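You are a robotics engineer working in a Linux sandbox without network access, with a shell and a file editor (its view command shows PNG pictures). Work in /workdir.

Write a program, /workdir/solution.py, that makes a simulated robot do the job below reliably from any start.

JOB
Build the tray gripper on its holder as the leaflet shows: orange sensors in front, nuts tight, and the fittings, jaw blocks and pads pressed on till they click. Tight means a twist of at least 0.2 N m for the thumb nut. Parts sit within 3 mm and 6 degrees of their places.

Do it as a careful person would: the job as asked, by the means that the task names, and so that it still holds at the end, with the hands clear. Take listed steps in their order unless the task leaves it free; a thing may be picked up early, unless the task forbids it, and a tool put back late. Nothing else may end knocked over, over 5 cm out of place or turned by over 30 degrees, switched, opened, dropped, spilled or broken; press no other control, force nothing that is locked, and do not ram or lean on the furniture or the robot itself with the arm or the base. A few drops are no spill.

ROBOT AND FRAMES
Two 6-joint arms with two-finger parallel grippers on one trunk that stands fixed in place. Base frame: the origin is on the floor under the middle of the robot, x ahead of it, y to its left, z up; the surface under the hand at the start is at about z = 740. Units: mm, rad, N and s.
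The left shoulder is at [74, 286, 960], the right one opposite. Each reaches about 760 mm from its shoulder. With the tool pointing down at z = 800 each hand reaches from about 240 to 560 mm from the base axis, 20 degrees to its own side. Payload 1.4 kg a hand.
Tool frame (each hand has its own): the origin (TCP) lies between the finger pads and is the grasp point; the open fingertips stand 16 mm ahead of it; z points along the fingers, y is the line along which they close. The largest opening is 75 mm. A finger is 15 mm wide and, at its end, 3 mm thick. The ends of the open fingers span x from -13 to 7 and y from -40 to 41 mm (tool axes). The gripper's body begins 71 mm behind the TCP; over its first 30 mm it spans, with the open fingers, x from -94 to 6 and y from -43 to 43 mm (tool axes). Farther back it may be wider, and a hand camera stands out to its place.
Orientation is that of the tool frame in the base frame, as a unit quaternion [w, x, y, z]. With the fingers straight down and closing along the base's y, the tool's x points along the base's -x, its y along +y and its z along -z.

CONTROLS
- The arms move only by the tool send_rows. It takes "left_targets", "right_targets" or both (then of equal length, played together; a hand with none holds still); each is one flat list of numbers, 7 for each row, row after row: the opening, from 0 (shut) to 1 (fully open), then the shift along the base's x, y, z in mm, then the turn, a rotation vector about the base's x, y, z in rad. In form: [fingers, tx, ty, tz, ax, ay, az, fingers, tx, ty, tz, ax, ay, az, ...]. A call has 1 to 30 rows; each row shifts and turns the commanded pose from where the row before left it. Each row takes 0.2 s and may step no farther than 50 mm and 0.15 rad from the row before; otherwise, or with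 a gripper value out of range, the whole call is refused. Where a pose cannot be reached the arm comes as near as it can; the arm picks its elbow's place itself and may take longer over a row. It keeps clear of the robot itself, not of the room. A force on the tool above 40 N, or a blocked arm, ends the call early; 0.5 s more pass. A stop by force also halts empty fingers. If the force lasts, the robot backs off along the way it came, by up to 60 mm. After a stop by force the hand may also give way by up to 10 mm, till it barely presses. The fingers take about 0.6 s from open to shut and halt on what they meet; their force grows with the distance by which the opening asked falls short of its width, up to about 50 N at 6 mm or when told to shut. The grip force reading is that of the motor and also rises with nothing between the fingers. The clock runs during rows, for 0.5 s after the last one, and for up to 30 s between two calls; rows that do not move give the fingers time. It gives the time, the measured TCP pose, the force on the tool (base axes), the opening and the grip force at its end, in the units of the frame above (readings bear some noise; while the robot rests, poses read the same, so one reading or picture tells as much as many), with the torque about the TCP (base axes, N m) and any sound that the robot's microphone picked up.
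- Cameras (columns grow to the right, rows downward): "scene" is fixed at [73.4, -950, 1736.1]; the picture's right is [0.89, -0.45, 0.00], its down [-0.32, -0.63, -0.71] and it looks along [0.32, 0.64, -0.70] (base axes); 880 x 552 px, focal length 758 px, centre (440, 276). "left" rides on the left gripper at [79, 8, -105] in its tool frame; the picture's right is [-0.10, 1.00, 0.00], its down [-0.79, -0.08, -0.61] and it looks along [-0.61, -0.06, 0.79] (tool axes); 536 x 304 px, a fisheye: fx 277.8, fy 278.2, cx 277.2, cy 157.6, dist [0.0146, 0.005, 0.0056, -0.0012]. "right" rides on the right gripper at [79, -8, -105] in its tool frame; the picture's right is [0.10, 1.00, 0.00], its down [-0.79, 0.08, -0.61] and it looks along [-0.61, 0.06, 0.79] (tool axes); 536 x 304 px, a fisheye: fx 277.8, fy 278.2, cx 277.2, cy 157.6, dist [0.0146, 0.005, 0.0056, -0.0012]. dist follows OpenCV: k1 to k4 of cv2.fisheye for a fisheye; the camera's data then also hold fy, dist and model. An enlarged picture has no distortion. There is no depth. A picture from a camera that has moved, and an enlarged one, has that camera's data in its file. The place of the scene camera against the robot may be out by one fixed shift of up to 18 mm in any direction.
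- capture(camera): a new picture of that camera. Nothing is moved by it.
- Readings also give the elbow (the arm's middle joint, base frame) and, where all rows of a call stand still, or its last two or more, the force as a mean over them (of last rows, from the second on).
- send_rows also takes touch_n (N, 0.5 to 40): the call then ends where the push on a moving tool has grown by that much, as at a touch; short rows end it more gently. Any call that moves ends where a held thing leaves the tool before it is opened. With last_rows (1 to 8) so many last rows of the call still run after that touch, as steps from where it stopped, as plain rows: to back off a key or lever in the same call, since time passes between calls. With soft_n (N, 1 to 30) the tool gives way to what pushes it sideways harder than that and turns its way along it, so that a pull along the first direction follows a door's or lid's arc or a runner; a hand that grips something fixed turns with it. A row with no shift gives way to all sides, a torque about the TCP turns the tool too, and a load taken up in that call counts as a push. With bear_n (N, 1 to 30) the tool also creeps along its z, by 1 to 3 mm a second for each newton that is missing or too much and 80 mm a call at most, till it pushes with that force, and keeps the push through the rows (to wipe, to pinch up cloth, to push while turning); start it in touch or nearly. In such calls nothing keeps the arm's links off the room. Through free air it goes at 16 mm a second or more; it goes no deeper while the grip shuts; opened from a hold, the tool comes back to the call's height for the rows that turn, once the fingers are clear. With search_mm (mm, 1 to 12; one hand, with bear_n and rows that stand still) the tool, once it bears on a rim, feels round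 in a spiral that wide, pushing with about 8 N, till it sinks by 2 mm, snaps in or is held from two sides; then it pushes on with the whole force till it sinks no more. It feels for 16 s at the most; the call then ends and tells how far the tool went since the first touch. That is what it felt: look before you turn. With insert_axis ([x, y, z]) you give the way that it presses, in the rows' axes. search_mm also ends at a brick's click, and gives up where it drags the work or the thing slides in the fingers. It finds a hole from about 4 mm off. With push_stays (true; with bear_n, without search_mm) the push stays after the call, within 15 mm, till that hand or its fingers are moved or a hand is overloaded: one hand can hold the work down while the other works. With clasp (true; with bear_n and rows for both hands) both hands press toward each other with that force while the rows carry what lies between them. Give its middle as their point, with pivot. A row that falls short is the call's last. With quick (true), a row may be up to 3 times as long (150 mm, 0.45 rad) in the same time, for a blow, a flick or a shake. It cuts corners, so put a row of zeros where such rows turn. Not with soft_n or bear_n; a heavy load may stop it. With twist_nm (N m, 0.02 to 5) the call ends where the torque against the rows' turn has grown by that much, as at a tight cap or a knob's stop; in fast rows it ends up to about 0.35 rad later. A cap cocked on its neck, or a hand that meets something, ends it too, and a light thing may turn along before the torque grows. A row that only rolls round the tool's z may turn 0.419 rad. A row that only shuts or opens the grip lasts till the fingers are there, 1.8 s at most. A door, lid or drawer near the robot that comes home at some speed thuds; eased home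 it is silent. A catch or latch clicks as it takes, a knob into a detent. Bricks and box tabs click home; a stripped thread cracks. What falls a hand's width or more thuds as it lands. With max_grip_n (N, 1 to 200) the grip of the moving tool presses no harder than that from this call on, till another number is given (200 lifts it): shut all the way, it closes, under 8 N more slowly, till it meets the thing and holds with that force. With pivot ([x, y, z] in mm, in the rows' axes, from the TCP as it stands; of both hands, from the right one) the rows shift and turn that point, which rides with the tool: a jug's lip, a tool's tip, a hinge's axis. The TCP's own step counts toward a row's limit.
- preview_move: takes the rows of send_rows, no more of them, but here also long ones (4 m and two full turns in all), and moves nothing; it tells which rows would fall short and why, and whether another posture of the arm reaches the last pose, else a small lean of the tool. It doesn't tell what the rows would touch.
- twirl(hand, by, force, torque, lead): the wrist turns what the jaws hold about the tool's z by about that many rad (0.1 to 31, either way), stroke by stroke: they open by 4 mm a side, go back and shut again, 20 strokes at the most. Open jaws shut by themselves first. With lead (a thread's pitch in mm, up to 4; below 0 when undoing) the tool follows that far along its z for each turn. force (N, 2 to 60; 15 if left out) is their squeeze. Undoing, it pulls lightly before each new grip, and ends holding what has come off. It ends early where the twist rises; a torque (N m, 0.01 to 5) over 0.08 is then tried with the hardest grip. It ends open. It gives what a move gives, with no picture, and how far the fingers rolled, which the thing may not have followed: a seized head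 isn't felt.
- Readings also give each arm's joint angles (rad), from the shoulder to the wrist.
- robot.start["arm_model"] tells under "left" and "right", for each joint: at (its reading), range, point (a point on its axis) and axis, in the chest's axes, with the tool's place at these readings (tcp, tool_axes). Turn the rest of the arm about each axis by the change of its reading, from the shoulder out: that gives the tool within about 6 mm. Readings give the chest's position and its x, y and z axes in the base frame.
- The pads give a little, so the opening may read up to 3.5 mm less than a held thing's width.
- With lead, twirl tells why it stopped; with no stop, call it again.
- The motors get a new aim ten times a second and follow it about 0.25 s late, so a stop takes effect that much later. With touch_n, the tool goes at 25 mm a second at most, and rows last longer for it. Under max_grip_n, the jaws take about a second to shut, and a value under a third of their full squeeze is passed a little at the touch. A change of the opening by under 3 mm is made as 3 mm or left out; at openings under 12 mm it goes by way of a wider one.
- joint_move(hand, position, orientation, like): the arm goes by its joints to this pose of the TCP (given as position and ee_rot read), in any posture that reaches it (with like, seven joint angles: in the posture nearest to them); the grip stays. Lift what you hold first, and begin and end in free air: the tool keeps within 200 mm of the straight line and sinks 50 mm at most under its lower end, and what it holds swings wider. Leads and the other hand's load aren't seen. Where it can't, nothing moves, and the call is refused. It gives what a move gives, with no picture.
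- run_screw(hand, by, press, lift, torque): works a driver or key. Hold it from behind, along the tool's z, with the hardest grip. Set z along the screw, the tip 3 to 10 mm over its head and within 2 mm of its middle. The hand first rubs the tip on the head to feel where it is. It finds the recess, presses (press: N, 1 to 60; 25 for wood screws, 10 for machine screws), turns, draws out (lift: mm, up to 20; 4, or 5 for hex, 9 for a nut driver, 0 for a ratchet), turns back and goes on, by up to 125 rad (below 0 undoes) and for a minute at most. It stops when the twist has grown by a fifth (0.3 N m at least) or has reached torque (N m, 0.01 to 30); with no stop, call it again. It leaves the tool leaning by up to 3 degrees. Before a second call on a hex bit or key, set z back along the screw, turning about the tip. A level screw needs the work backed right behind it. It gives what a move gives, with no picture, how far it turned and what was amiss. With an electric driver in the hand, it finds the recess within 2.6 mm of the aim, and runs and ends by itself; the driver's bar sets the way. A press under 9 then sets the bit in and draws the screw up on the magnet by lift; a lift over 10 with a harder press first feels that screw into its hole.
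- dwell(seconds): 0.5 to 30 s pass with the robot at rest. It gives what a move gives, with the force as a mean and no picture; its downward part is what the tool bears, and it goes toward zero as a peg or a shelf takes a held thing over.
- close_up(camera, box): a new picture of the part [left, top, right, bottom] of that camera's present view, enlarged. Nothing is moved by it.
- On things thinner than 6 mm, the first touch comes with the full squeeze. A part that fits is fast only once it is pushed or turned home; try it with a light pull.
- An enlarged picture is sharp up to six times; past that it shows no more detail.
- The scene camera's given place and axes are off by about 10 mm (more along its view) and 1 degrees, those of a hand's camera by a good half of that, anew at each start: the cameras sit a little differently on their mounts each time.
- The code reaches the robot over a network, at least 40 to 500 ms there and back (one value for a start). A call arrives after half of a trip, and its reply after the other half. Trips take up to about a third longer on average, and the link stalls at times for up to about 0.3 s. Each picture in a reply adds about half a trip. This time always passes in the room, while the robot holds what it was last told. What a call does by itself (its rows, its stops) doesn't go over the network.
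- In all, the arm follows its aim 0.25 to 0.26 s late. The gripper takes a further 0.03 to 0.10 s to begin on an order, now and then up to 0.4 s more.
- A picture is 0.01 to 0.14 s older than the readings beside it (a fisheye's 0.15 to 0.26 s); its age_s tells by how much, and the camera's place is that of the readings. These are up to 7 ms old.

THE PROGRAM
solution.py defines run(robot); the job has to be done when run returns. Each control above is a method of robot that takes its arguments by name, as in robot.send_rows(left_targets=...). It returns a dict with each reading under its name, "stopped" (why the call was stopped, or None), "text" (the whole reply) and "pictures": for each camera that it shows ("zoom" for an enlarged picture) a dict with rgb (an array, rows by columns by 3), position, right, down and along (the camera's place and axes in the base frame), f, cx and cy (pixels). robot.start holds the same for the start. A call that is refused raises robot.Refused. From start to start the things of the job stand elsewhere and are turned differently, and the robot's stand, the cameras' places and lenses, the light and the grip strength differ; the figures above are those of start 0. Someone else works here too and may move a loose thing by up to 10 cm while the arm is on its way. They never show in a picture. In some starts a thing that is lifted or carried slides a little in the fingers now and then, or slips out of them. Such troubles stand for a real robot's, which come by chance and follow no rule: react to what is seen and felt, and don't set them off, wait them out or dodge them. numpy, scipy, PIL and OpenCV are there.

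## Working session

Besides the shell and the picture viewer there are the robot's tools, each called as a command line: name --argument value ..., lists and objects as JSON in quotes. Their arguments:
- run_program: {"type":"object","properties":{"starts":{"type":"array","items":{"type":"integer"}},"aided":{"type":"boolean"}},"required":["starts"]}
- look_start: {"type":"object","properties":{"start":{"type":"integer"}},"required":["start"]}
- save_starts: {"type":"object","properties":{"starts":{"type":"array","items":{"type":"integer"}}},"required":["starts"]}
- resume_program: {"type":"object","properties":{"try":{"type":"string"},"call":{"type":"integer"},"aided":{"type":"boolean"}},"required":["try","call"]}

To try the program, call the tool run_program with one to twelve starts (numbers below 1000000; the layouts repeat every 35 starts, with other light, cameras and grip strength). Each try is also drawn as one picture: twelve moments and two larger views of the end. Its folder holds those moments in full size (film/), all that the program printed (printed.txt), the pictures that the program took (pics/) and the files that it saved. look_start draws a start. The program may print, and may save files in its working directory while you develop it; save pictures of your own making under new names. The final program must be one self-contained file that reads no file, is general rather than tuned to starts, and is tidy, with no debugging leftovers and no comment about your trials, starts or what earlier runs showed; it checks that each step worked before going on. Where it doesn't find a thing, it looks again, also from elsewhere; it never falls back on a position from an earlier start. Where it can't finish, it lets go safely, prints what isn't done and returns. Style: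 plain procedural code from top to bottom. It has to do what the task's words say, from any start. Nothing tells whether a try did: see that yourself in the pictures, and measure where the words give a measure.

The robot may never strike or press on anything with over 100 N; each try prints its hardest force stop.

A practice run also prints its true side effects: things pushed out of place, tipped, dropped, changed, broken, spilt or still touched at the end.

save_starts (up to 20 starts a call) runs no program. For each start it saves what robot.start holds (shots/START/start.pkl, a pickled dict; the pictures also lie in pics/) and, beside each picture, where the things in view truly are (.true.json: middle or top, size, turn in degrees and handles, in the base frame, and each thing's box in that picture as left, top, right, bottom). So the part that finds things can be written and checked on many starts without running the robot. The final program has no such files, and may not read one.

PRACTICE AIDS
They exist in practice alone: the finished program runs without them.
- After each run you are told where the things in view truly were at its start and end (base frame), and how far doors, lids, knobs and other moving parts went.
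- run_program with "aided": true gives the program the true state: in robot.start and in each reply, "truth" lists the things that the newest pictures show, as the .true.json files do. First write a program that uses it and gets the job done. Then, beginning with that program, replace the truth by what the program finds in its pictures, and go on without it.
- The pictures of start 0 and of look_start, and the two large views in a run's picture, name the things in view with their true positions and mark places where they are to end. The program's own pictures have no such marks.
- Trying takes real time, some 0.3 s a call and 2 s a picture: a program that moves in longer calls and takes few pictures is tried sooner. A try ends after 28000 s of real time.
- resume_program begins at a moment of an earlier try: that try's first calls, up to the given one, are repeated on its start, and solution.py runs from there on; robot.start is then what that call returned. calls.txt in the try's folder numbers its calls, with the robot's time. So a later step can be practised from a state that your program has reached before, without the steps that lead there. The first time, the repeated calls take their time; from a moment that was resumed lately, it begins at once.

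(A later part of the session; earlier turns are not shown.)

```bash
cd /workdir; ls; ls src dev runs; wc -l src/*; cat build.py
```

```text
build.py
dev
pics
runs
shots
solution.py
src
start0
tmp
dev:
col.py
exp1.py
exp2.py
exp_base.py
ik0.py
kin0.py
lay.py
leaf.py
m_fing.py
m_grip.py
m_holder.py
m_kin.py
m_kin2.py
m_kin3.py
m_parts.py
mont.py
sol.py
tp.py
tv.py
v0.py

runs:
002_start0
003_start0
004_start0
005_start0
005_start5
006_start12
006_start15
006_start3

src:
10_frames.py
20_shapes.py
25_parts.py
30_arm.py
40_filter.py
50_vision.py
60_plan.py
70_motion.py
90_run.py
   94 src/10_frames.py
  202 src/20_shapes.py
   91 src/25_parts.py
   56 src/30_arm.py
  141 src/40_filter.py
  417 src/50_vision.py
  259 src/60_plan.py
   14 src/70_motion.py
   17 src/90_run.py
 1291 total
import glob,sys
s=''.join(open(f).read() for f in sorted(glob.glob('/workdir/src/*.py')))
open('/workdir/dev/sol.py','w').write(s)
if 'final' in sys.argv: open('/workdir/solution.py','w').write(s.rstrip()+'\n')
for a in sys.argv[1:]:
    if a.endswith('.py'): s+='\n'+open(a).read()
if any(a.endswith('.py') for a in sys.argv[1:]): open('/workdir/solution.py','w').write(s)
print(len(s.splitlines()),'lines')
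```

```bash
cd /workdir; cat src/00*.py 2>/dev/null; cat src/10_frames.py src/20_shapes.py src/25_parts.py
```

```text
"""Builds the tray gripper on its holder, in the order of the leaflet.

The hand cameras find every thing by fitting its shape to the edges and colours of a picture.
One Kalman filter holds the places of all things and the errors of both arms and cameras.
A planner picks the arm and the grip for each part, and sets the part down to take it anew
where no single grip serves. Units are mm, rad, N and s; frames are 4 x 4 matrices.
"""
import cv2
import numpy as np
from scipy.spatial import ConvexHull
from scipy.spatial.transform import Rotation

TABLE = 740.0
HANDS = ("left", "right")
X, Y, Z = np.eye(3)
DEG = np.pi / 180

world = {}  # all that is known at present; filled by begin()


# ---------------------------------------------------------------------------------- frames

def length(v):
    return np.sqrt(np.sum(np.square(v), axis=-1))


def unit(v):
    return v / (length(v)[..., None] + 1e-12)


def turn(v):
    """The rotation matrices of rotation vectors."""
    v = np.asarray(v, float)
    return cv2.Rodrigues(v)[0] if v.ndim == 1 else Rotation.from_rotvec(v).as_matrix()


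def turn_vector(R):
    return Rotation.from_matrix(R).as_rotvec()


def frame(R=np.eye(3), p=(0, 0, 0)):
    R, p = np.asarray(R, float), np.asarray(p, float)
    T = np.zeros(np.broadcast_shapes(R.shape[:-2], p.shape[:-1]) + (4, 4))
    T[..., :3, :3], T[..., :3, 3], T[..., 3, 3] = R, p, 1
    return T


def shift(p):
    return frame(p=p)


def about(axis, angle):
    return frame(turn(np.multiply.outer(angle, axis)))


def inverse(T):
    R = np.swapaxes(T[..., :3, :3], -1, -2)
    return frame(R, -(R @ T[..., :3, 3:])[..., 0])


def apply(T, points):
    points = np.asarray(points, float)
    origin = T[..., :3, 3] if points.ndim == 1 else T[..., None, :3, 3]
    return points @ np.swapaxes(T[..., :3, :3], -1, -2) + origin


def twist(x):
    """The frame of a small shift and turn, given as six numbers."""
    return frame(turn(x[..., 3:]), x[..., :3])


def untwist(T):
    return np.concatenate([T[..., :3, 3], turn_vector(T[..., :3, :3])], axis=-1)


def adjoint(T):
    """Carries twists from the frame T to the frame that T is given in."""
    R, A = T[:3, :3], np.zeros((6, 6))
    A[:3, :3], A[3:, 3:], A[:3, 3:] = R, R, np.cross(T[:3, 3], R.T).T
    return A


def spread(point, along, around):
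    """The covariance of a frame that may shift, and turn (in degrees) about one of its points."""
    A = adjoint(shift(point))
    sigma = np.r_[np.broadcast_to(along, 3), np.broadcast_to(around, 3) * DEG]
    return A @ np.diag(sigma ** 2) @ A.T


def square_frame(R, p):
    u, _, vt = np.linalg.svd(R)
    return frame(u @ vt, p)


# ---------------------------------------------------------------------------------- shapes
# A piece of a shape has convex solids (corner points), edges (point, direction and the normals
# of the two faces), rods (foot, top and radius; their outline depends on the view) and patches
# (point, normal and colour). Bare metal mirrors the table, so it has a colour only on top.

GREEN, GREY, DARK, LIGHT, BLUE, YELLOW, ORANGE, RED, METAL, PLAIN = range(10)


def solid(corners):
    return {"solids": [np.array(corners, float)]}


def edge(a, b, normal, other=None):
    a, b = np.array(a, float), np.array(b, float)
    count = int(max(2, min(length(b - a) / 1.5, 10), length(b - a) / 7))
    faces = [*unit(b - a), *normal, *(normal if other is None else other)]
    return {"edges": [[*(a + (b - a) * (i + .5) / count), *faces] for i in range(count)]}


def ring(centre, radius, normal=Z, colour=None, rim=False):
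    """A circle on a face: a hole, a disc, or with rim the end of a rod."""
    u = unit(np.cross(normal, Y if abs(normal[0]) > .9 else X))
    angles = (np.arange(20 if radius > 6 else 14) + .5) * 2 * np.pi / (20 if radius > 6 else 14)
    outs = np.outer(np.cos(angles), u) + np.outer(np.sin(angles), np.cross(normal, u))
    edges = [[*(centre + radius * o), *np.cross(normal, o), *normal, *(o if rim else normal)] for o in outs]
    patches = [[*(centre + .45 * radius * o), *normal, colour] for o in outs[::4] if colour is not None]
    return {"edges": edges, "patches": patches, "discs": [[*centre, radius]] if not rim else []}


def box(low, high, colour=PLAIN, edges=True):
    ends, piece = np.array([low, high], float), {"edges": [], "patches": []}
    size = ends[1] - ends[0]
    gap = max(3, np.sqrt(size @ np.roll(size, 1) / 70))
    for a in range(3):
        b, c = (a + 1) % 3, (a + 2) % 3
        grid = [ends[0, k] + size[k] * (np.arange(n) + .5) / n for k in (b, c) for n in [max(1, round(size[k] / gap))]]
        for i in (0, 1):
            normal = np.eye(3)[a] * (2 * i - 1)
            piece["patches"] += [[*np.roll([ends[i, a], u, v], a), *normal, colour] for u in grid[0] for v in grid[1]]
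            for j in (0, 1) if edges else ():
                p, q = (np.roll([ends[i, a], ends[j, b], ends[k, c]], a) for k in (0, 1))
                piece["edges"] += edge(p, q, normal, np.eye(3)[b] * (2 * j - 1))["edges"]
    return {**piece, **solid([[x, y, z] for x in ends[:, 0] for y in ends[:, 1] for z in ends[:, 2]])}


def rod(foot, radius, height, colour, rims=(0, 1), sides=16):
    """An upright cylinder; with six sides a hexagon, which shows no outline."""
    foot = np.array(foot, float)
    outs = about(Z, np.arange(sides) * 2 * np.pi / sides)[:, :3, 0]
    levels = max(1, round(height / 4))
    piece = solid([foot + radius * o + h * Z for o in outs for h in (0, height)])
    piece["patches"] = [[*(foot + radius * o + (i + .5) / levels * height * Z), *o, colour]
                        for o in outs[::2 if sides > 12 else 1] for i in range(levels)]
    piece["edges"] = [e for i in rims for e in ring(foot + i * height * Z, radius, (2 * i - 1) * Z, rim=True)["edges"]]
    piece["rods"] = [[*foot, *(foot + height * Z), radius]] if sides > 6 and height > 2 else []
    return piece


def face(centre, inner, outer, normal, colour):
    """Colour patches on a flat ring."""
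    outs = about(Z, np.arange(8) * np.pi / 4)[:, :3, 0]
    return {"patches": [[*(centre + (inner + (outer - inner) * k) * o), *normal, colour] for o in outs for k in (.3, .7)]}


def moved(piece, T):
    R, out = T[:3, :3], {"solids": [apply(T, corners) for corners in piece.get("solids", [])]}
    for key, places, directions in (("edges", [0], [3, 6, 9]), ("patches", [0], [3]), ("rods", [0, 3], []), ("discs", [0], [])):
        rows = np.array(piece.get(key, []), float)
        for i in places + directions if len(rows) else []:
            rows[:, i:i + 3] = rows[:, i:i + 3] @ R.T + (T[:3, 3] if i in places else 0)
        out[key] = list(rows)
    return out


def planes_of(corners):
    planes = ConvexHull(corners).equations
    return planes[np.unique(planes.round(3) + 0., axis=0, return_index=True)[1]]


def shape(*pieces):
    """Joins pieces to one shape, ready for use."""
    out = {"solids": [s for piece in pieces for s in piece.get("solids", [])]}
    for key, width in (("edges", 12), ("patches", 7), ("rods", 7), ("discs", 4)):
        out[key] = np.array([row for piece in pieces for row in piece.get(key, [])], float).reshape(-1, width)
    out["planes"] = [planes_of(corners) for corners in out["solids"]]
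    points, keep = out["patches"][:, :3], np.ones(len(out["patches"]), bool)
    for disc in out["discs"]:
        distance = length(points - disc[:3])
        keep &= (distance > disc[3] + .5) | np.isclose(distance, .45 * disc[3])
    for planes in out["planes"]:
        keep &= depth_outside(planes, points + .5 * out["patches"][:, 3:6]) > 0
    out["patches"] = out["patches"][keep]
    out["corners"], out["boxes"] = np.vstack(out["solids"]), [(c.min(0), c.max(0)) for c in out["solids"]]
    out["low"], out["high"] = out["corners"].min(0), out["corners"].max(0)
    out["middle"], out["radius"] = (out["low"] + out["high"]) / 2, length(out["high"] - out["low"]) / 2
    return out


def depth_outside(planes, points):
    return (points @ planes[:, :3].T + planes[:, 3]).max(-1)


def both(make):
    return [piece for side in (-1, 1) for piece in make(side)]


def tabs(axis, reach):
    """The two low tabs by which a fixture is screwed to the table."""
    ends = np.array([[reach, -13, 0], [reach + 23, 13, 6]])[:, [axis, 1 - axis, 2]]
    return [moved(box(*ends, edges=False), about(Z, angle)) for angle in (0, np.pi)]


def plate_shape():
    outline = [(-30, 0), (30, 0), (32, 2), (32, 108), (30, 110), (-30, 110), (-32, 108), (-32, 2)]
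    pieces = [solid([(x, y, z) for x, z in outline for y in (-2, 2)]),
              {"patches": box((-30, -2, 0), (30, 2, 110), METAL)["patches"]}]
    for side in (-1, 1):
        y, normal = 2 * side, side * Y
        for (a, b), (c, d), other in zip(outline[::2], outline[1::2], (-Z, X, Z, -X)):
            pieces.append(edge((a, y, b), (c, y, d), normal, other))
        for s in (-1, 1):
            pieces += [edge((s * x, y, 38), (s * x, y, 79), normal) for x in (4.95, 23.2)]
            pieces += [edge((s * 10.5, y, z), (s * 17.5, y, z), normal) for z in (32.1, 84.3)]
    return shape(*pieces)


def nut_shape():
    corners = about(Z, (np.arange(12) + .5) * np.pi / 6)[:, :3, 0] * 13
    pieces = [solid([c + z * Z for c in corners for z in (4, 15)]), rod((0, 0, 0), 8, 4, YELLOW, ()),
              ring(15 * Z, 3.4, Z, DARK), ring(0 * Z, 3.4, -Z, DARK), ring(0 * Z, 8, -Z),
              face(15 * Z, 4, 12.5, Z, YELLOW), face(4 * Z, 8, 12.5, -Z, YELLOW),
              {"rods": [[0, 0, 4, 0, 0, 15, 12.85]]}]
    for a, b in zip(corners, np.roll(corners, 1, axis=0)):
        out = unit(a + b)
        for z, normal in ((4, -Z), (15, Z)):
            pieces.append({"edges": edge(a + z * Z, b + z * Z, normal, out)["edges"][::3]})
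        pieces.append({"patches": [[*((a + b) / 2 + 9.5 * Z), *out, YELLOW]]})
    return shape(*pieces)


SHAPES = {
    "holder": shape(
        box((-54.6, -79.6, .6), (54.6, 79.6, 7.7), GREY), box((-27, -55, 7.7), (27, 55, 40), METAL),
        {"patches": [[-27, y, z, -1, 0, 0, YELLOW] for y in range(-36, 37, 6) for z in (18, 30)]},
        *both(lambda s: [rod((0, 42 * s, 40), 2.85, 57, PLAIN, (0,)), ring(np.r_[0, 42 * s, 98], 2.1),
                         ring(np.r_[15, 13 * s, 40], 4.1, Z, DARK)])),
    "rack": shape(box((-44, -96, 0), (44, 96, 18), LIGHT), *tabs(1, 96),
                  *both(lambda s: [ring(np.r_[24 * s, y, 18], 4.4) for y in (-72, -24, 24, 72)])),
    "stand": shape(box((-43, -41, 0), (43, 41, 24), LIGHT), *tabs(0, 43)),
    "block": shape(box((-11.3, -32, 0), (11.3, 32, 36), LIGHT), *tabs(0, 11.3)),
    "leaflet": shape(
        solid([(x, y, z) for y in (-208, 208) for x, z in ((-2, 0), (148, 260), (260, 0))]),
        edge((0, -205, 1), (0, 205, 1), (-.87, 0, .5)),
        *both(lambda s: [edge((0, 205 * s, 1), (74, 205 * s, 129), (-.87, 0, .5))]),
        {"patches": [[.577 * z - 3, y, z, -.87, 0, .5, LIGHT] for y in range(-195, 196, 26) for z in (8, 30, 60, 100)]}),
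    "dowel": shape(rod((0, 0, 1.35), 4, 27.9, METAL), rod((0, 0, 0), 2.7, 30.6, PLAIN, (), 6),
                   ring(30.6 * Z, 2.7, Z, METAL), ring(0 * Z, 2.7, -Z, METAL)),
    "adapter": shape(box((-26, -55, 0), (26, 55, 10), DARK),
                     *both(lambda s: [ring(np.r_[x, y * s, z], r, normal) for x, y, r in ((0, 42, 3.44), (15, 13, 4.3))
                                      for z, normal in ((10, Z), (0, -Z))])),
    "head": shape(box((-26, -90, 0), (26, 90, 32), METAL),
                  *both(lambda s: [ring(np.r_[0, 42 * s, 32], 3.35, Z, DARK), ring(np.r_[-6, 14 * s, 32], 4.12),
                                   ring(np.r_[0, 42 * s, 0], 3.35, -Z, DARK), ring(np.r_[15, 13 * s, 0], 4.3, -Z)]),
                  *both(lambda s: both(lambda t: [rod((15 * t, 75 * s, 32), 2.9, 8, PLAIN, (0,), 8),
                                                  ring(np.r_[15 * t, 75 * s, 41], 1.85)]))),
    "nut": nut_shape(),
    "fitting": shape(rod((0, 0, 0), 4, 12, METAL, (0,)), rod((0, 0, 12), 8.5, 9, PLAIN, (), 6),
                     rod((0, 0, 21), 6.9, 10.2, METAL, ()), rod((0, 0, 31.2), 7.45, 2.6, BLUE),
                     ring(34.3 * Z, 3.9, Z, DARK), face(34.3 * Z, 4.2, 7, Z, BLUE)),
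    "jaw": shape(box((-58, -12, 0), (58, 12, 32), BLUE),
                 *both(lambda s: [ring(np.r_[47 * s, 0, 32], 4.35), ring(np.r_[0, 12 * s, 22], 2.75, s * Y),
                                  ring(np.r_[15 * s, 0, 0], 3.2, -Z),
                                  edge((-32.6, 2.53 * s, 32), (32.6, 2.53 * s, 32), Z),
                                  edge((32.6 * s, -2.5, 32), (32.6 * s, 2.5, 32), Z)])),
    "buffer": shape(rod((0, 0, 0), 4, 14, METAL, (0,)), rod((0, 0, 14), 8, 1.4, PLAIN, ()),
                    rod((0, 0, 15.4), 8, 14.7, DARK), rod((0, 0, 30.1), 5.8, 2.9, DARK, (1,), 6),
                    face(33 * Z, 0, 5.8, Z, DARK)),
    "sensor": shape(rod((0, 0, 0), 4, 13, METAL, (0,)), rod((0, 0, 13), 8.1, 4, PLAIN, (), 6),
                    rod((0, 0, 17), 6.2, 29.2, ORANGE), ring(47.4 * Z, 3.8, Z, DARK)),
    "plate": plate_shape(),
    "pin": shape(rod((0, 0, 0), 2.5, 27, METAL, (0,)), rod((0, 0, 27), 7, 12.8, RED), ring(41 * Z, 5.7, Z, RED),
                 face(27 * Z, 3, 7, -Z, RED)),
    "pad": shape(box((-37, -8, 0), (37, 8, 18.8), LIGHT)),
}
SHELF = shape(box((-120, -430, 700), (178, 430, 865)))

# A finger, level by level: z, the x of its back edge and its thickness. Its front is at x = 6.
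FINGER = np.array([(16, -6, 2.4), (13, -10, 2.8), (-15, -32, 8.6), (-36, -57, 17), (-48, -97, 21.5), (-64, -97, 23.5)])


def hand_shape(gap):
    """The gripper in the tool frame, with the finger edges that its own camera sees."""
    pieces = [box((-98, -46, -88), (7, 46, -63), edges=False), rod((-44, 0, -200), 32, 112, PLAIN, ())]
    for side in (-1, 1):
        corners = np.array([[[x, side * (gap / 2 + y), z] for x in (back, 6) for y in (0, thick)] for z, back, thick in FINGER])
        pieces += [solid(corners[i:j].reshape(-1, 3)) for i, j in ((0, 3), (2, 4), (3, 6))]
        lines = [((6, 2.74, 13), (6, 6.3, -8)), ((6, 8.6, -16), (6, 20.5, -45))]
        lines += [((-3, 0, 16), (3, 0, 16)), ((-10, 0, 13), (-31, 0, -15))] if gap > 40 else []
        pieces += [edge(*((x, side * (gap / 2 + y), z) for x, y, z in line), (.7, 0, -.7)) for line in lines]
    return shape(*pieces)


# ---------------------------------------------------------------------------------- parts
# Every part goes in along its own -z. Per kind: how it can rest on the table, the colour that
# gives it away, its mass in kg, how many equal sides it has about z, how far it slides home,
# and where it is pinched: (point, closing axis, width, half sizes of the pinched face, cost).

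def tipped(*degrees):
    return [about(Y, angle * DEG) for angle in degrees]


def rolled(*degrees):
    return [about(X, angle * DEG) for angle in degrees]


def level_pin(centre, side):
    """The frame of a lock pin whose knob starts at centre and points to that side."""
    return shift(centre) @ about(X, -side * np.pi / 2) @ shift(-27 * Z)


ROUND = 24
KINDS = {
    "holder": dict(rests=tipped(0), colour=YELLOW),
    "rack": dict(rests=tipped(0), colour=ORANGE),
    "block": dict(rests=tipped(0), colour=RED),
    "leaflet": dict(rests=tipped(0), colour=LIGHT),
    "stand": dict(rests=tipped(0), colour=LIGHT),
    "head": dict(rests=tipped(0, 90, -90, 180) + rolled(90), colour=LIGHT, mass=.7, sides=1, travel=48,
                 pinches=[((0, y, 20), X, 52, (0, 40, 11), abs(y) / 12) for y in (0, -45, 45)]
                 + [((0, y, 16), Z, 32, (24, 14, 0), 3) for y in (-52, 52)]),
    "adapter": dict(rests=tipped(0, 180), colour=DARK, mass=.15, sides=1, travel=58,
                    pinches=[((0, y, 6), X, 52, (0, 25, 4), abs(y) / 20) for y in (0, -30, 30)]),
    "jaw": dict(rests=rolled(0, 90, 180) + tipped(90), colour=BLUE, mass=.15, sides=2, travel=9,
                pinches=[((x, 0, z), Y, 24, (14, 0, 12), abs(x) / 15) for x, z in ((0, 20), (-44, 16), (44, 16))]
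                + [((x, 0, 16), Z, 32, (12, 11, 0), 1 + abs(x) / 15) for x in (0, -46, 46)]),
    "nut": dict(rests=tipped(0, 180, 90), colour=YELLOW, mass=.03, sides=12, travel=1,
                pinches=[((0, 0, 10), Y, 25.1, (3, 0, 5), 0)]),
    "pad": dict(rests=rolled(0, 90, 180) + tipped(90), colour=LIGHT, mass=.02, sides=2, travel=10,
                pinches=[((x, 0, 11), Y, 16, (12, 0, 7), abs(x) / 10) for x in (0, -24, 24)]
                + [((x, 0, 9.4), Z, 18.8, (12, 7, 0), 2) for x in (0, -24, 24)]),
    "buffer": dict(rests=tipped(0, 90, 75, 180), colour=DARK, mass=.01, sides=ROUND, travel=14,
                   pinches=[((0, 0, 22.5), Y, 16, (0, 0, 7), 0)]),
    "sensor": dict(rests=tipped(92, 76, 0, 180), colour=ORANGE, mass=.02, sides=ROUND, travel=13,
                   pinches=[((0, 0, z), Y, 12.4, (0, 0, 9), (z - 29) / 30) for z in (29, 37)]),
    "fitting": dict(rests=tipped(90, 75, 0, 180), colour=BLUE, mass=.02, sides=ROUND, travel=12,
                    pinches=[((0, 0, 28), Y, 14.9, (0, 0, 5.5), 0)]),
    "pin": dict(rests=tipped(90, 80, 180), colour=RED, mass=.01, sides=ROUND, travel=27,
                pinches=[((0, 0, 34.5), Y, 14, (0, 0, 6), 0)]),
    "plate": dict(rests=rolled(90), colour=LIGHT, mass=.07, sides=2, travel=20,
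                  pinches=[((x, 0, 97), Y, 4, (14, 0, 11), abs(x) / 20) for x in (0, -18, 18)]
                  + [((0, 0, z), X, 64, (0, 2, 20), 2) for z in (60, 88)]),
    "dowel": dict(rests=tipped(0, 90), colour=LIGHT, mass=.01, sides=ROUND, travel=15,
                  pinches=[((0, 0, 24), Y, 8, (0, 0, 5.5), 0)]),
}

# How a part may be set down on its way, and what the risk of that costs.
for _kind, _ways in {"head": ((0, 0), (1, 3), (2, 3), (4, 6)), "adapter": ((0, 0),), "jaw": ((0, 0), (1, 0), (3, 3)),
                     "nut": ((0, 0), (2, 6)), "pad": ((0, 0), (1, 0), (3, 5)), "buffer": ((0, 1), (1, 4)),
                     "sensor": ((0, 3),), "fitting": ((0, 3),), "pin": ((1, 3),), "plate": ((0, 6),),
                     "dowel": ((0, 1), (1, 6))}.items():
    KINDS[_kind]["layovers"] = [(KINDS[_kind]["rests"][i], price) for i, price in _ways]

# What the fixtures hold at first, in their own frames.
KIT = {
    "rack": [(kind, shift((x, y, z))) for kind, y, z in (("sensor", -24, 5), ("fitting", 24, 6)) for x in (-24, 24)],
    "stand": [("plate", shift((0, y, 4))) for y in (-22, 22)],
    "block": [("pin", level_pin((0, 32.2 * side, 23.8), side)) for side in (-1, 1)],
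}
FIXTURES = ("holder", "rack", "block", "leaflet", "stand")
FILLED = {kind: shape(SHAPES[kind], *(moved(SHAPES[part], T) for part, T in KIT[kind])) for kind in KIT}

# The leaflet's steps: each part with its seat in the holder's frame (x to the back, y to the left).
STEPS = (
    [("dowel", shift((15, y, 25))) for y in (-13, 13)]
    + [("adapter", shift((0, 0, 40))), ("head", shift((0, 0, 50)))]
    + [("nut", shift((0, y, 82))) for y in (-42, 42)]
    + [("fitting", shift((-6, y, 70))) for y in (-14, 14)]
    + [("jaw", shift((0, y, 82))) for y in (-75, 75)]
    + [("buffer", shift((47, y, 100))) for y in (-75, 75)]
    + [("sensor", shift((-47, y, 101))) for y in (-75, 75)]
    + [("plate", shift((0, y, 94))) for y in (-75, 75)]
    + [("pin", level_pin((0, 87 * side, 104), side)) for side in (-1, 1)]
    + [("pad", shift((0, y, 194))) for y in (-75, 75)])


def resting(kind, R, x=0., y=0.):
    """The frame of a thing that lies on the table, turned by R, with its middle over x, y."""
    body = SHAPES[kind]
    middle = R[:3, :3] @ (body["middle"] * (kind not in FIXTURES))
    lowest = 0 if kind in FIXTURES else (body["corners"] @ R[2, :3]).min()
    return frame(R[:3, :3], (x - middle[0], y - middle[1], TABLE - lowest))
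```

```bash
cd /workdir; cat src/30_arm.py src/40_filter.py; cat src/70_motion.py src/90_run.py
```

```text
# ---------------------------------------------------------------------------------- the arms
# Joint values: swing, upper arm from the vertical, elbow bend, wrist pitch, side tilt, roll.

BASE = {"left": np.array([60., 300., 960.]), "right": np.array([60., -300., 960.])}
UPPER_ARM, FOREARM, WRIST_LINK, FOREARM_KINK = 264., 252.3, 74., .2402
WRIST = np.array([-43.7, 0., -166.3])  # in the tool frame
LOWEST = np.array([-1.9, -.9, .2, -1.47, -1.45, -1.99])
HIGHEST = np.array([1.9, 1.9, 2.65, 1.47, 1.45, 1.99])
PARKED = {"left": np.array([.85, -.2, 1.75, 1.1, 0., 0.]), "right": np.array([-.85, -.2, 1.75, 1.1, 0., 0.])}


def joints_for(hand, T, bias=0.):
    """The joint values of tool frames, and how far their readings keep from the limits (below 0: out of reach)."""
    w, z = apply(T, WRIST) - BASE[hand], T[..., :3, 2]
    swing = np.arctan2(w[..., 1], w[..., 0])
    out = np.stack([np.cos(swing), np.sin(swing), 0 * swing], axis=-1)
    side = np.cross(Z, out)
    lean = (z * side).sum(-1)
    pitch = np.arctan2((z * out).sum(-1), z[..., 2]) % (2 * np.pi)
    r = (w * out).sum(-1) - 20 - WRIST_LINK * np.sin(pitch)
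    h = w[..., 2] - WRIST_LINK * np.cos(pitch)
    cosine = (r * r + h * h - UPPER_ARM ** 2 - FOREARM ** 2) / (2 * UPPER_ARM * FOREARM)
    bend = np.arccos(np.clip(cosine, -1, 1))
    upper = np.arctan2(r, h) - np.arctan2(FOREARM * np.sin(bend), UPPER_ARM + FOREARM * np.cos(bend))
    level = side - z * lean[..., None]
    roll = np.arctan2((level * T[..., :3, 0]).sum(-1), (level * T[..., :3, 1]).sum(-1))
    q = np.stack([swing, upper, bend, pitch - upper - bend - FOREARM_KINK, np.arcsin(np.clip(lean, -1, 1)), roll], axis=-1)
    return q, np.minimum(q - bias - LOWEST, HIGHEST - q + bias).min(-1)


def skeleton(hand, q):
    """The tool frames of joint values, with a point on each joint's axis and the axes."""
    swing, upper, bend, wrist, lean, roll = (q[..., i, None] for i in range(6))
    out = np.cos(swing) * X + np.sin(swing) * Y
    side = np.cross(Z, out)
    link = [np.sin(a) * out + np.cos(a) * Z for a in (upper, upper + bend, upper + bend + FOREARM_KINK + wrist)]
    shoulder = BASE[hand] + 20 * out
    elbow = shoulder + UPPER_ARM * link[0]
    cuff = elbow + FOREARM * link[1]
    centre = cuff + WRIST_LINK * link[2]
    z = np.cos(lean) * link[2] + np.sin(lean) * side
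    level = np.cos(lean) * side - np.sin(lean) * link[2]
    y = np.cos(roll) * level + np.sin(roll) * np.cross(z, level)
    R = np.stack([np.cross(y, z), y, z], axis=-1)
    points = np.stack([BASE[hand] + 0 * out, shoulder, elbow, cuff, centre, centre], axis=-2)
    axes = np.stack([Z + 0 * out, side, side, side, np.cross(link[2], side), z], axis=-2)
    return frame(R, centre - R @ WRIST), points, axes


def gravity_torques(T, points, axes, load):
    """The torque of the links' weight and of the load (kg) on each joint, in N m."""
    masses = (((points[1] + points[2]) / 2, 1.4, 2), ((points[2] + points[3]) / 2, 1., 3), (points[3], .45, 4),
              (points[4], .4, 5), (apply(T, (-40, 0, -100)), .9, 6), (T[:3, 3], load, 6))
    return sum((np.cross(p - points, -Z) * axes).sum(1) * mass * 9.81e-3 * (np.arange(6) < joints) for p, mass, joints in masses)


# ---------------------------------------------------------------------------------- the estimate
# world["x"] and world["P"] are the mean and covariance of all errors. An arm has, per joint, an
# offset, a give under weight, a play by direction and a wobble that changes as it moves. A thing
# (a camera too) has a small twist on its frame, which is given in the frame of what it is on.

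WOBBLE = np.array([.05, .05, .06, .15, .15, .15]) * DEG
ARM_MEAN = np.r_[np.zeros(6), 0, .03, .02, .6, .3, .3, -.08, -.02, -.02, -.03, -.05, -.03, np.zeros(6)] * DEG
ARM_SIGMA = np.r_[np.r_[.8, .6, .6, 2, 2, 2, 0, .05, .06, .4, .5, .5, .05, .04, .04, .1, .1, .1] * DEG, WOBBLE]


def new_errors(mean, covariance):
    """Adds entries to the estimate and gives their slice."""
    n = len(world["x"])
    world["x"] = np.r_[world["x"], mean]
    world["P"] = np.pad(world["P"], (0, len(mean)))
    world["P"][n:, n:] = covariance
    return slice(n, len(world["x"]))


def new_thing(kind):
    return {"kind": kind, "at": new_errors(np.zeros(6), np.eye(6)), "on": None, "base": np.eye(4), "known": False, "done": False}


def locate_hand(arm, read):
    """The true tool frame for a reading, and how it changes with the estimate."""
    _, points, axes = skeleton(arm["name"], joints_for(arm["name"], read)[0])
    load = KINDS[arm["holds"]["kind"]]["mass"] if arm["holds"] else 0
    factors = np.array([np.ones(6), gravity_torques(read, points, axes, load), arm["lag"], np.ones(6)])
    errors = (world["x"][arm["at"]].reshape(4, 6) * factors).sum(0)
    T, J = np.eye(4), np.zeros((6, len(world["x"])))
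    J[:, arm["at"]] = np.tile(np.c_[np.cross(points, axes), axes].T, 4) * factors.ravel()
    for point, axis, error in zip(points, axes, errors):
        R = turn(axis * error)
        T = T @ frame(R, point - R @ point)
    return T @ read, J


def locate(thing):
    """The frame of an arm's tool or of a thing in the base frame, and how it changes with the estimate."""
    if thing is None:
        return np.eye(4), np.zeros((6, len(world["x"])))
    if thing["kind"] == "hand":
        return locate_hand(thing, thing["read"])
    T, J = locate(thing["on"])
    T = T @ thing["base"] @ twist(world["x"][thing["at"]])
    J[:, thing["at"]] += adjoint(T)
    return T, J


def pose(thing):
    return locate(thing)[0]


def middle(thing):
    return apply(pose(thing), SHAPES[thing["kind"]]["middle"])


def relation(thing, other):
    """The frame of a thing in that of another, and how it changes (as a twist of the thing)."""
    (T, J), (U, K) = locate(thing), locate(other)
    return inverse(U) @ T, adjoint(inverse(T)) @ (J - K)


def reading_for(arm, T):
    """What the arm reads when its tool truly is at T."""
    read = T
    for _ in range(4):
        read = read @ inverse(locate_hand(arm, read)[0]) @ T
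    return read


def put(thing, on, base, covariance):
    """Gives a thing a new place and forgets the old one."""
    at = thing["at"]
    thing.update(on=on, base=base, known=True)
    world["x"][at], world["P"][at], world["P"][:, at] = 0, 0, 0
    world["P"][at, at] = covariance


def attach(thing, on):
    """Lets a thing ride on something else, from where it is."""
    base, H = relation(thing, on)
    A = np.eye(len(world["x"]))
    A[thing["at"]] = H
    world["P"] = A @ world["P"] @ A.T
    world["x"][thing["at"]] = 0
    thing.update(on=on, base=base)


def loosen(thing, covariance):
    world["P"][thing["at"], thing["at"]] += covariance


def play(thing, along, around, point=None):
    """A covariance for a thing that shifts and turns about its middle, with the axes of the base frame."""
    A = adjoint(frame(pose(thing)[:3, :3].T, SHAPES[thing["kind"]]["middle"] if point is None else point))
    return without_spin(thing["kind"], A @ spread(np.zeros(3), along, around) @ A.T)


def without_spin(kind, covariance):
    keep = np.r_[np.ones(5), 1e-2 if KINDS[kind].get("sides") == ROUND else 1]
    return covariance * np.outer(keep, keep)


def shake(arm, amount, extra=0.):
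    """After a move of that many rad, part of the wobble is new."""
    at, kept = slice(arm["at"].stop - 6, arm["at"].stop), np.exp(-amount / .6)
    world["x"][at] *= kept
    world["P"][at] *= kept
    world["P"][:, at] *= kept
    world["P"][at, at] += np.diag(WOBBLE ** 2) * (1 - kept ** 2 + extra)


def correct(measure, weight, pull=0.):
    """Takes in a measurement: measure() gives values h and their change; they cost h.weight.h / 2 - pull.h."""
    x, P = world["x"].copy(), world["P"]
    for _ in range(3):
        h, H = measure()
        gain = P @ H.T @ np.linalg.inv(np.eye(len(h)) + weight @ H @ P @ H.T)
        world["x"] = x + gain @ (pull - weight @ (h - H @ (world["x"] - x)))
    P = P - gain @ weight @ (H @ P)
    world["P"] = (P + P.T) / 2


def correct_relation(thing, other, T, weight, pull=0.):
    """Takes in that a thing is at T in the frame of another, in the directions that have weight."""
    def measure():
        U, H = relation(thing, other)
        return untwist(inverse(T) @ U), H
    correct(measure, weight, pull)


def things(*kinds):
    return [t for t in world["things"] if t["known"] and (not kinds or t["kind"] in kinds)]


def bodies(but=()):
    """The shapes and frames of all that stands about."""
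    return [(SHAPES[t["kind"]], pose(t)) for t in things() if not any(t is b for b in but)] + [(SHELF, np.eye(4))]


# ---------------------------------------------------------------------------------- moving

def tool_reading(reply, hand):
    w, x, y, z = reply[hand + "_ee_rot"]
    return frame(Rotation.from_quat([x, y, z, w]).as_matrix(), reply[hand + "_position"])


def note(reply):
    """Takes over the readings of a reply."""
    for hand in HANDS:
        arm = world[hand]
        arm.update(read=tool_reading(reply, hand), gap=reply[hand + "_finger_gap"])


# ---------------------------------------------------------------------------------- the job

def begin(robot):
    """Sets up the estimate from the first readings."""
    world.clear()
    world.update(robot=robot, x=np.zeros(0), P=np.zeros((0, 0)), random=np.random.default_rng(0), pictures=0, grips={})
    for hand in HANDS:
        world[hand] = {"kind": "hand", "name": hand, "at": new_errors(ARM_MEAN, np.diag(ARM_SIGMA ** 2)), "holds": None,
                       "lag": np.zeros(6), "green": np.array([-.25, -.16, 4.6]), "read": tool_reading(robot.start, hand)}
    note(robot.start)
    for hand in HANDS:
        arm, data = world[hand], robot.start["pictures"][hand]
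        arm.update(camera=new_thing("camera"), lens=lens_of(data))
        put(arm["camera"], arm, inverse(arm["read"]) @ camera_frame(data), spread(np.zeros(3), 5, .6))
    world["things"] = [new_thing(kind) for kind in FIXTURES + tuple(kind for kind, _ in STEPS)]
```

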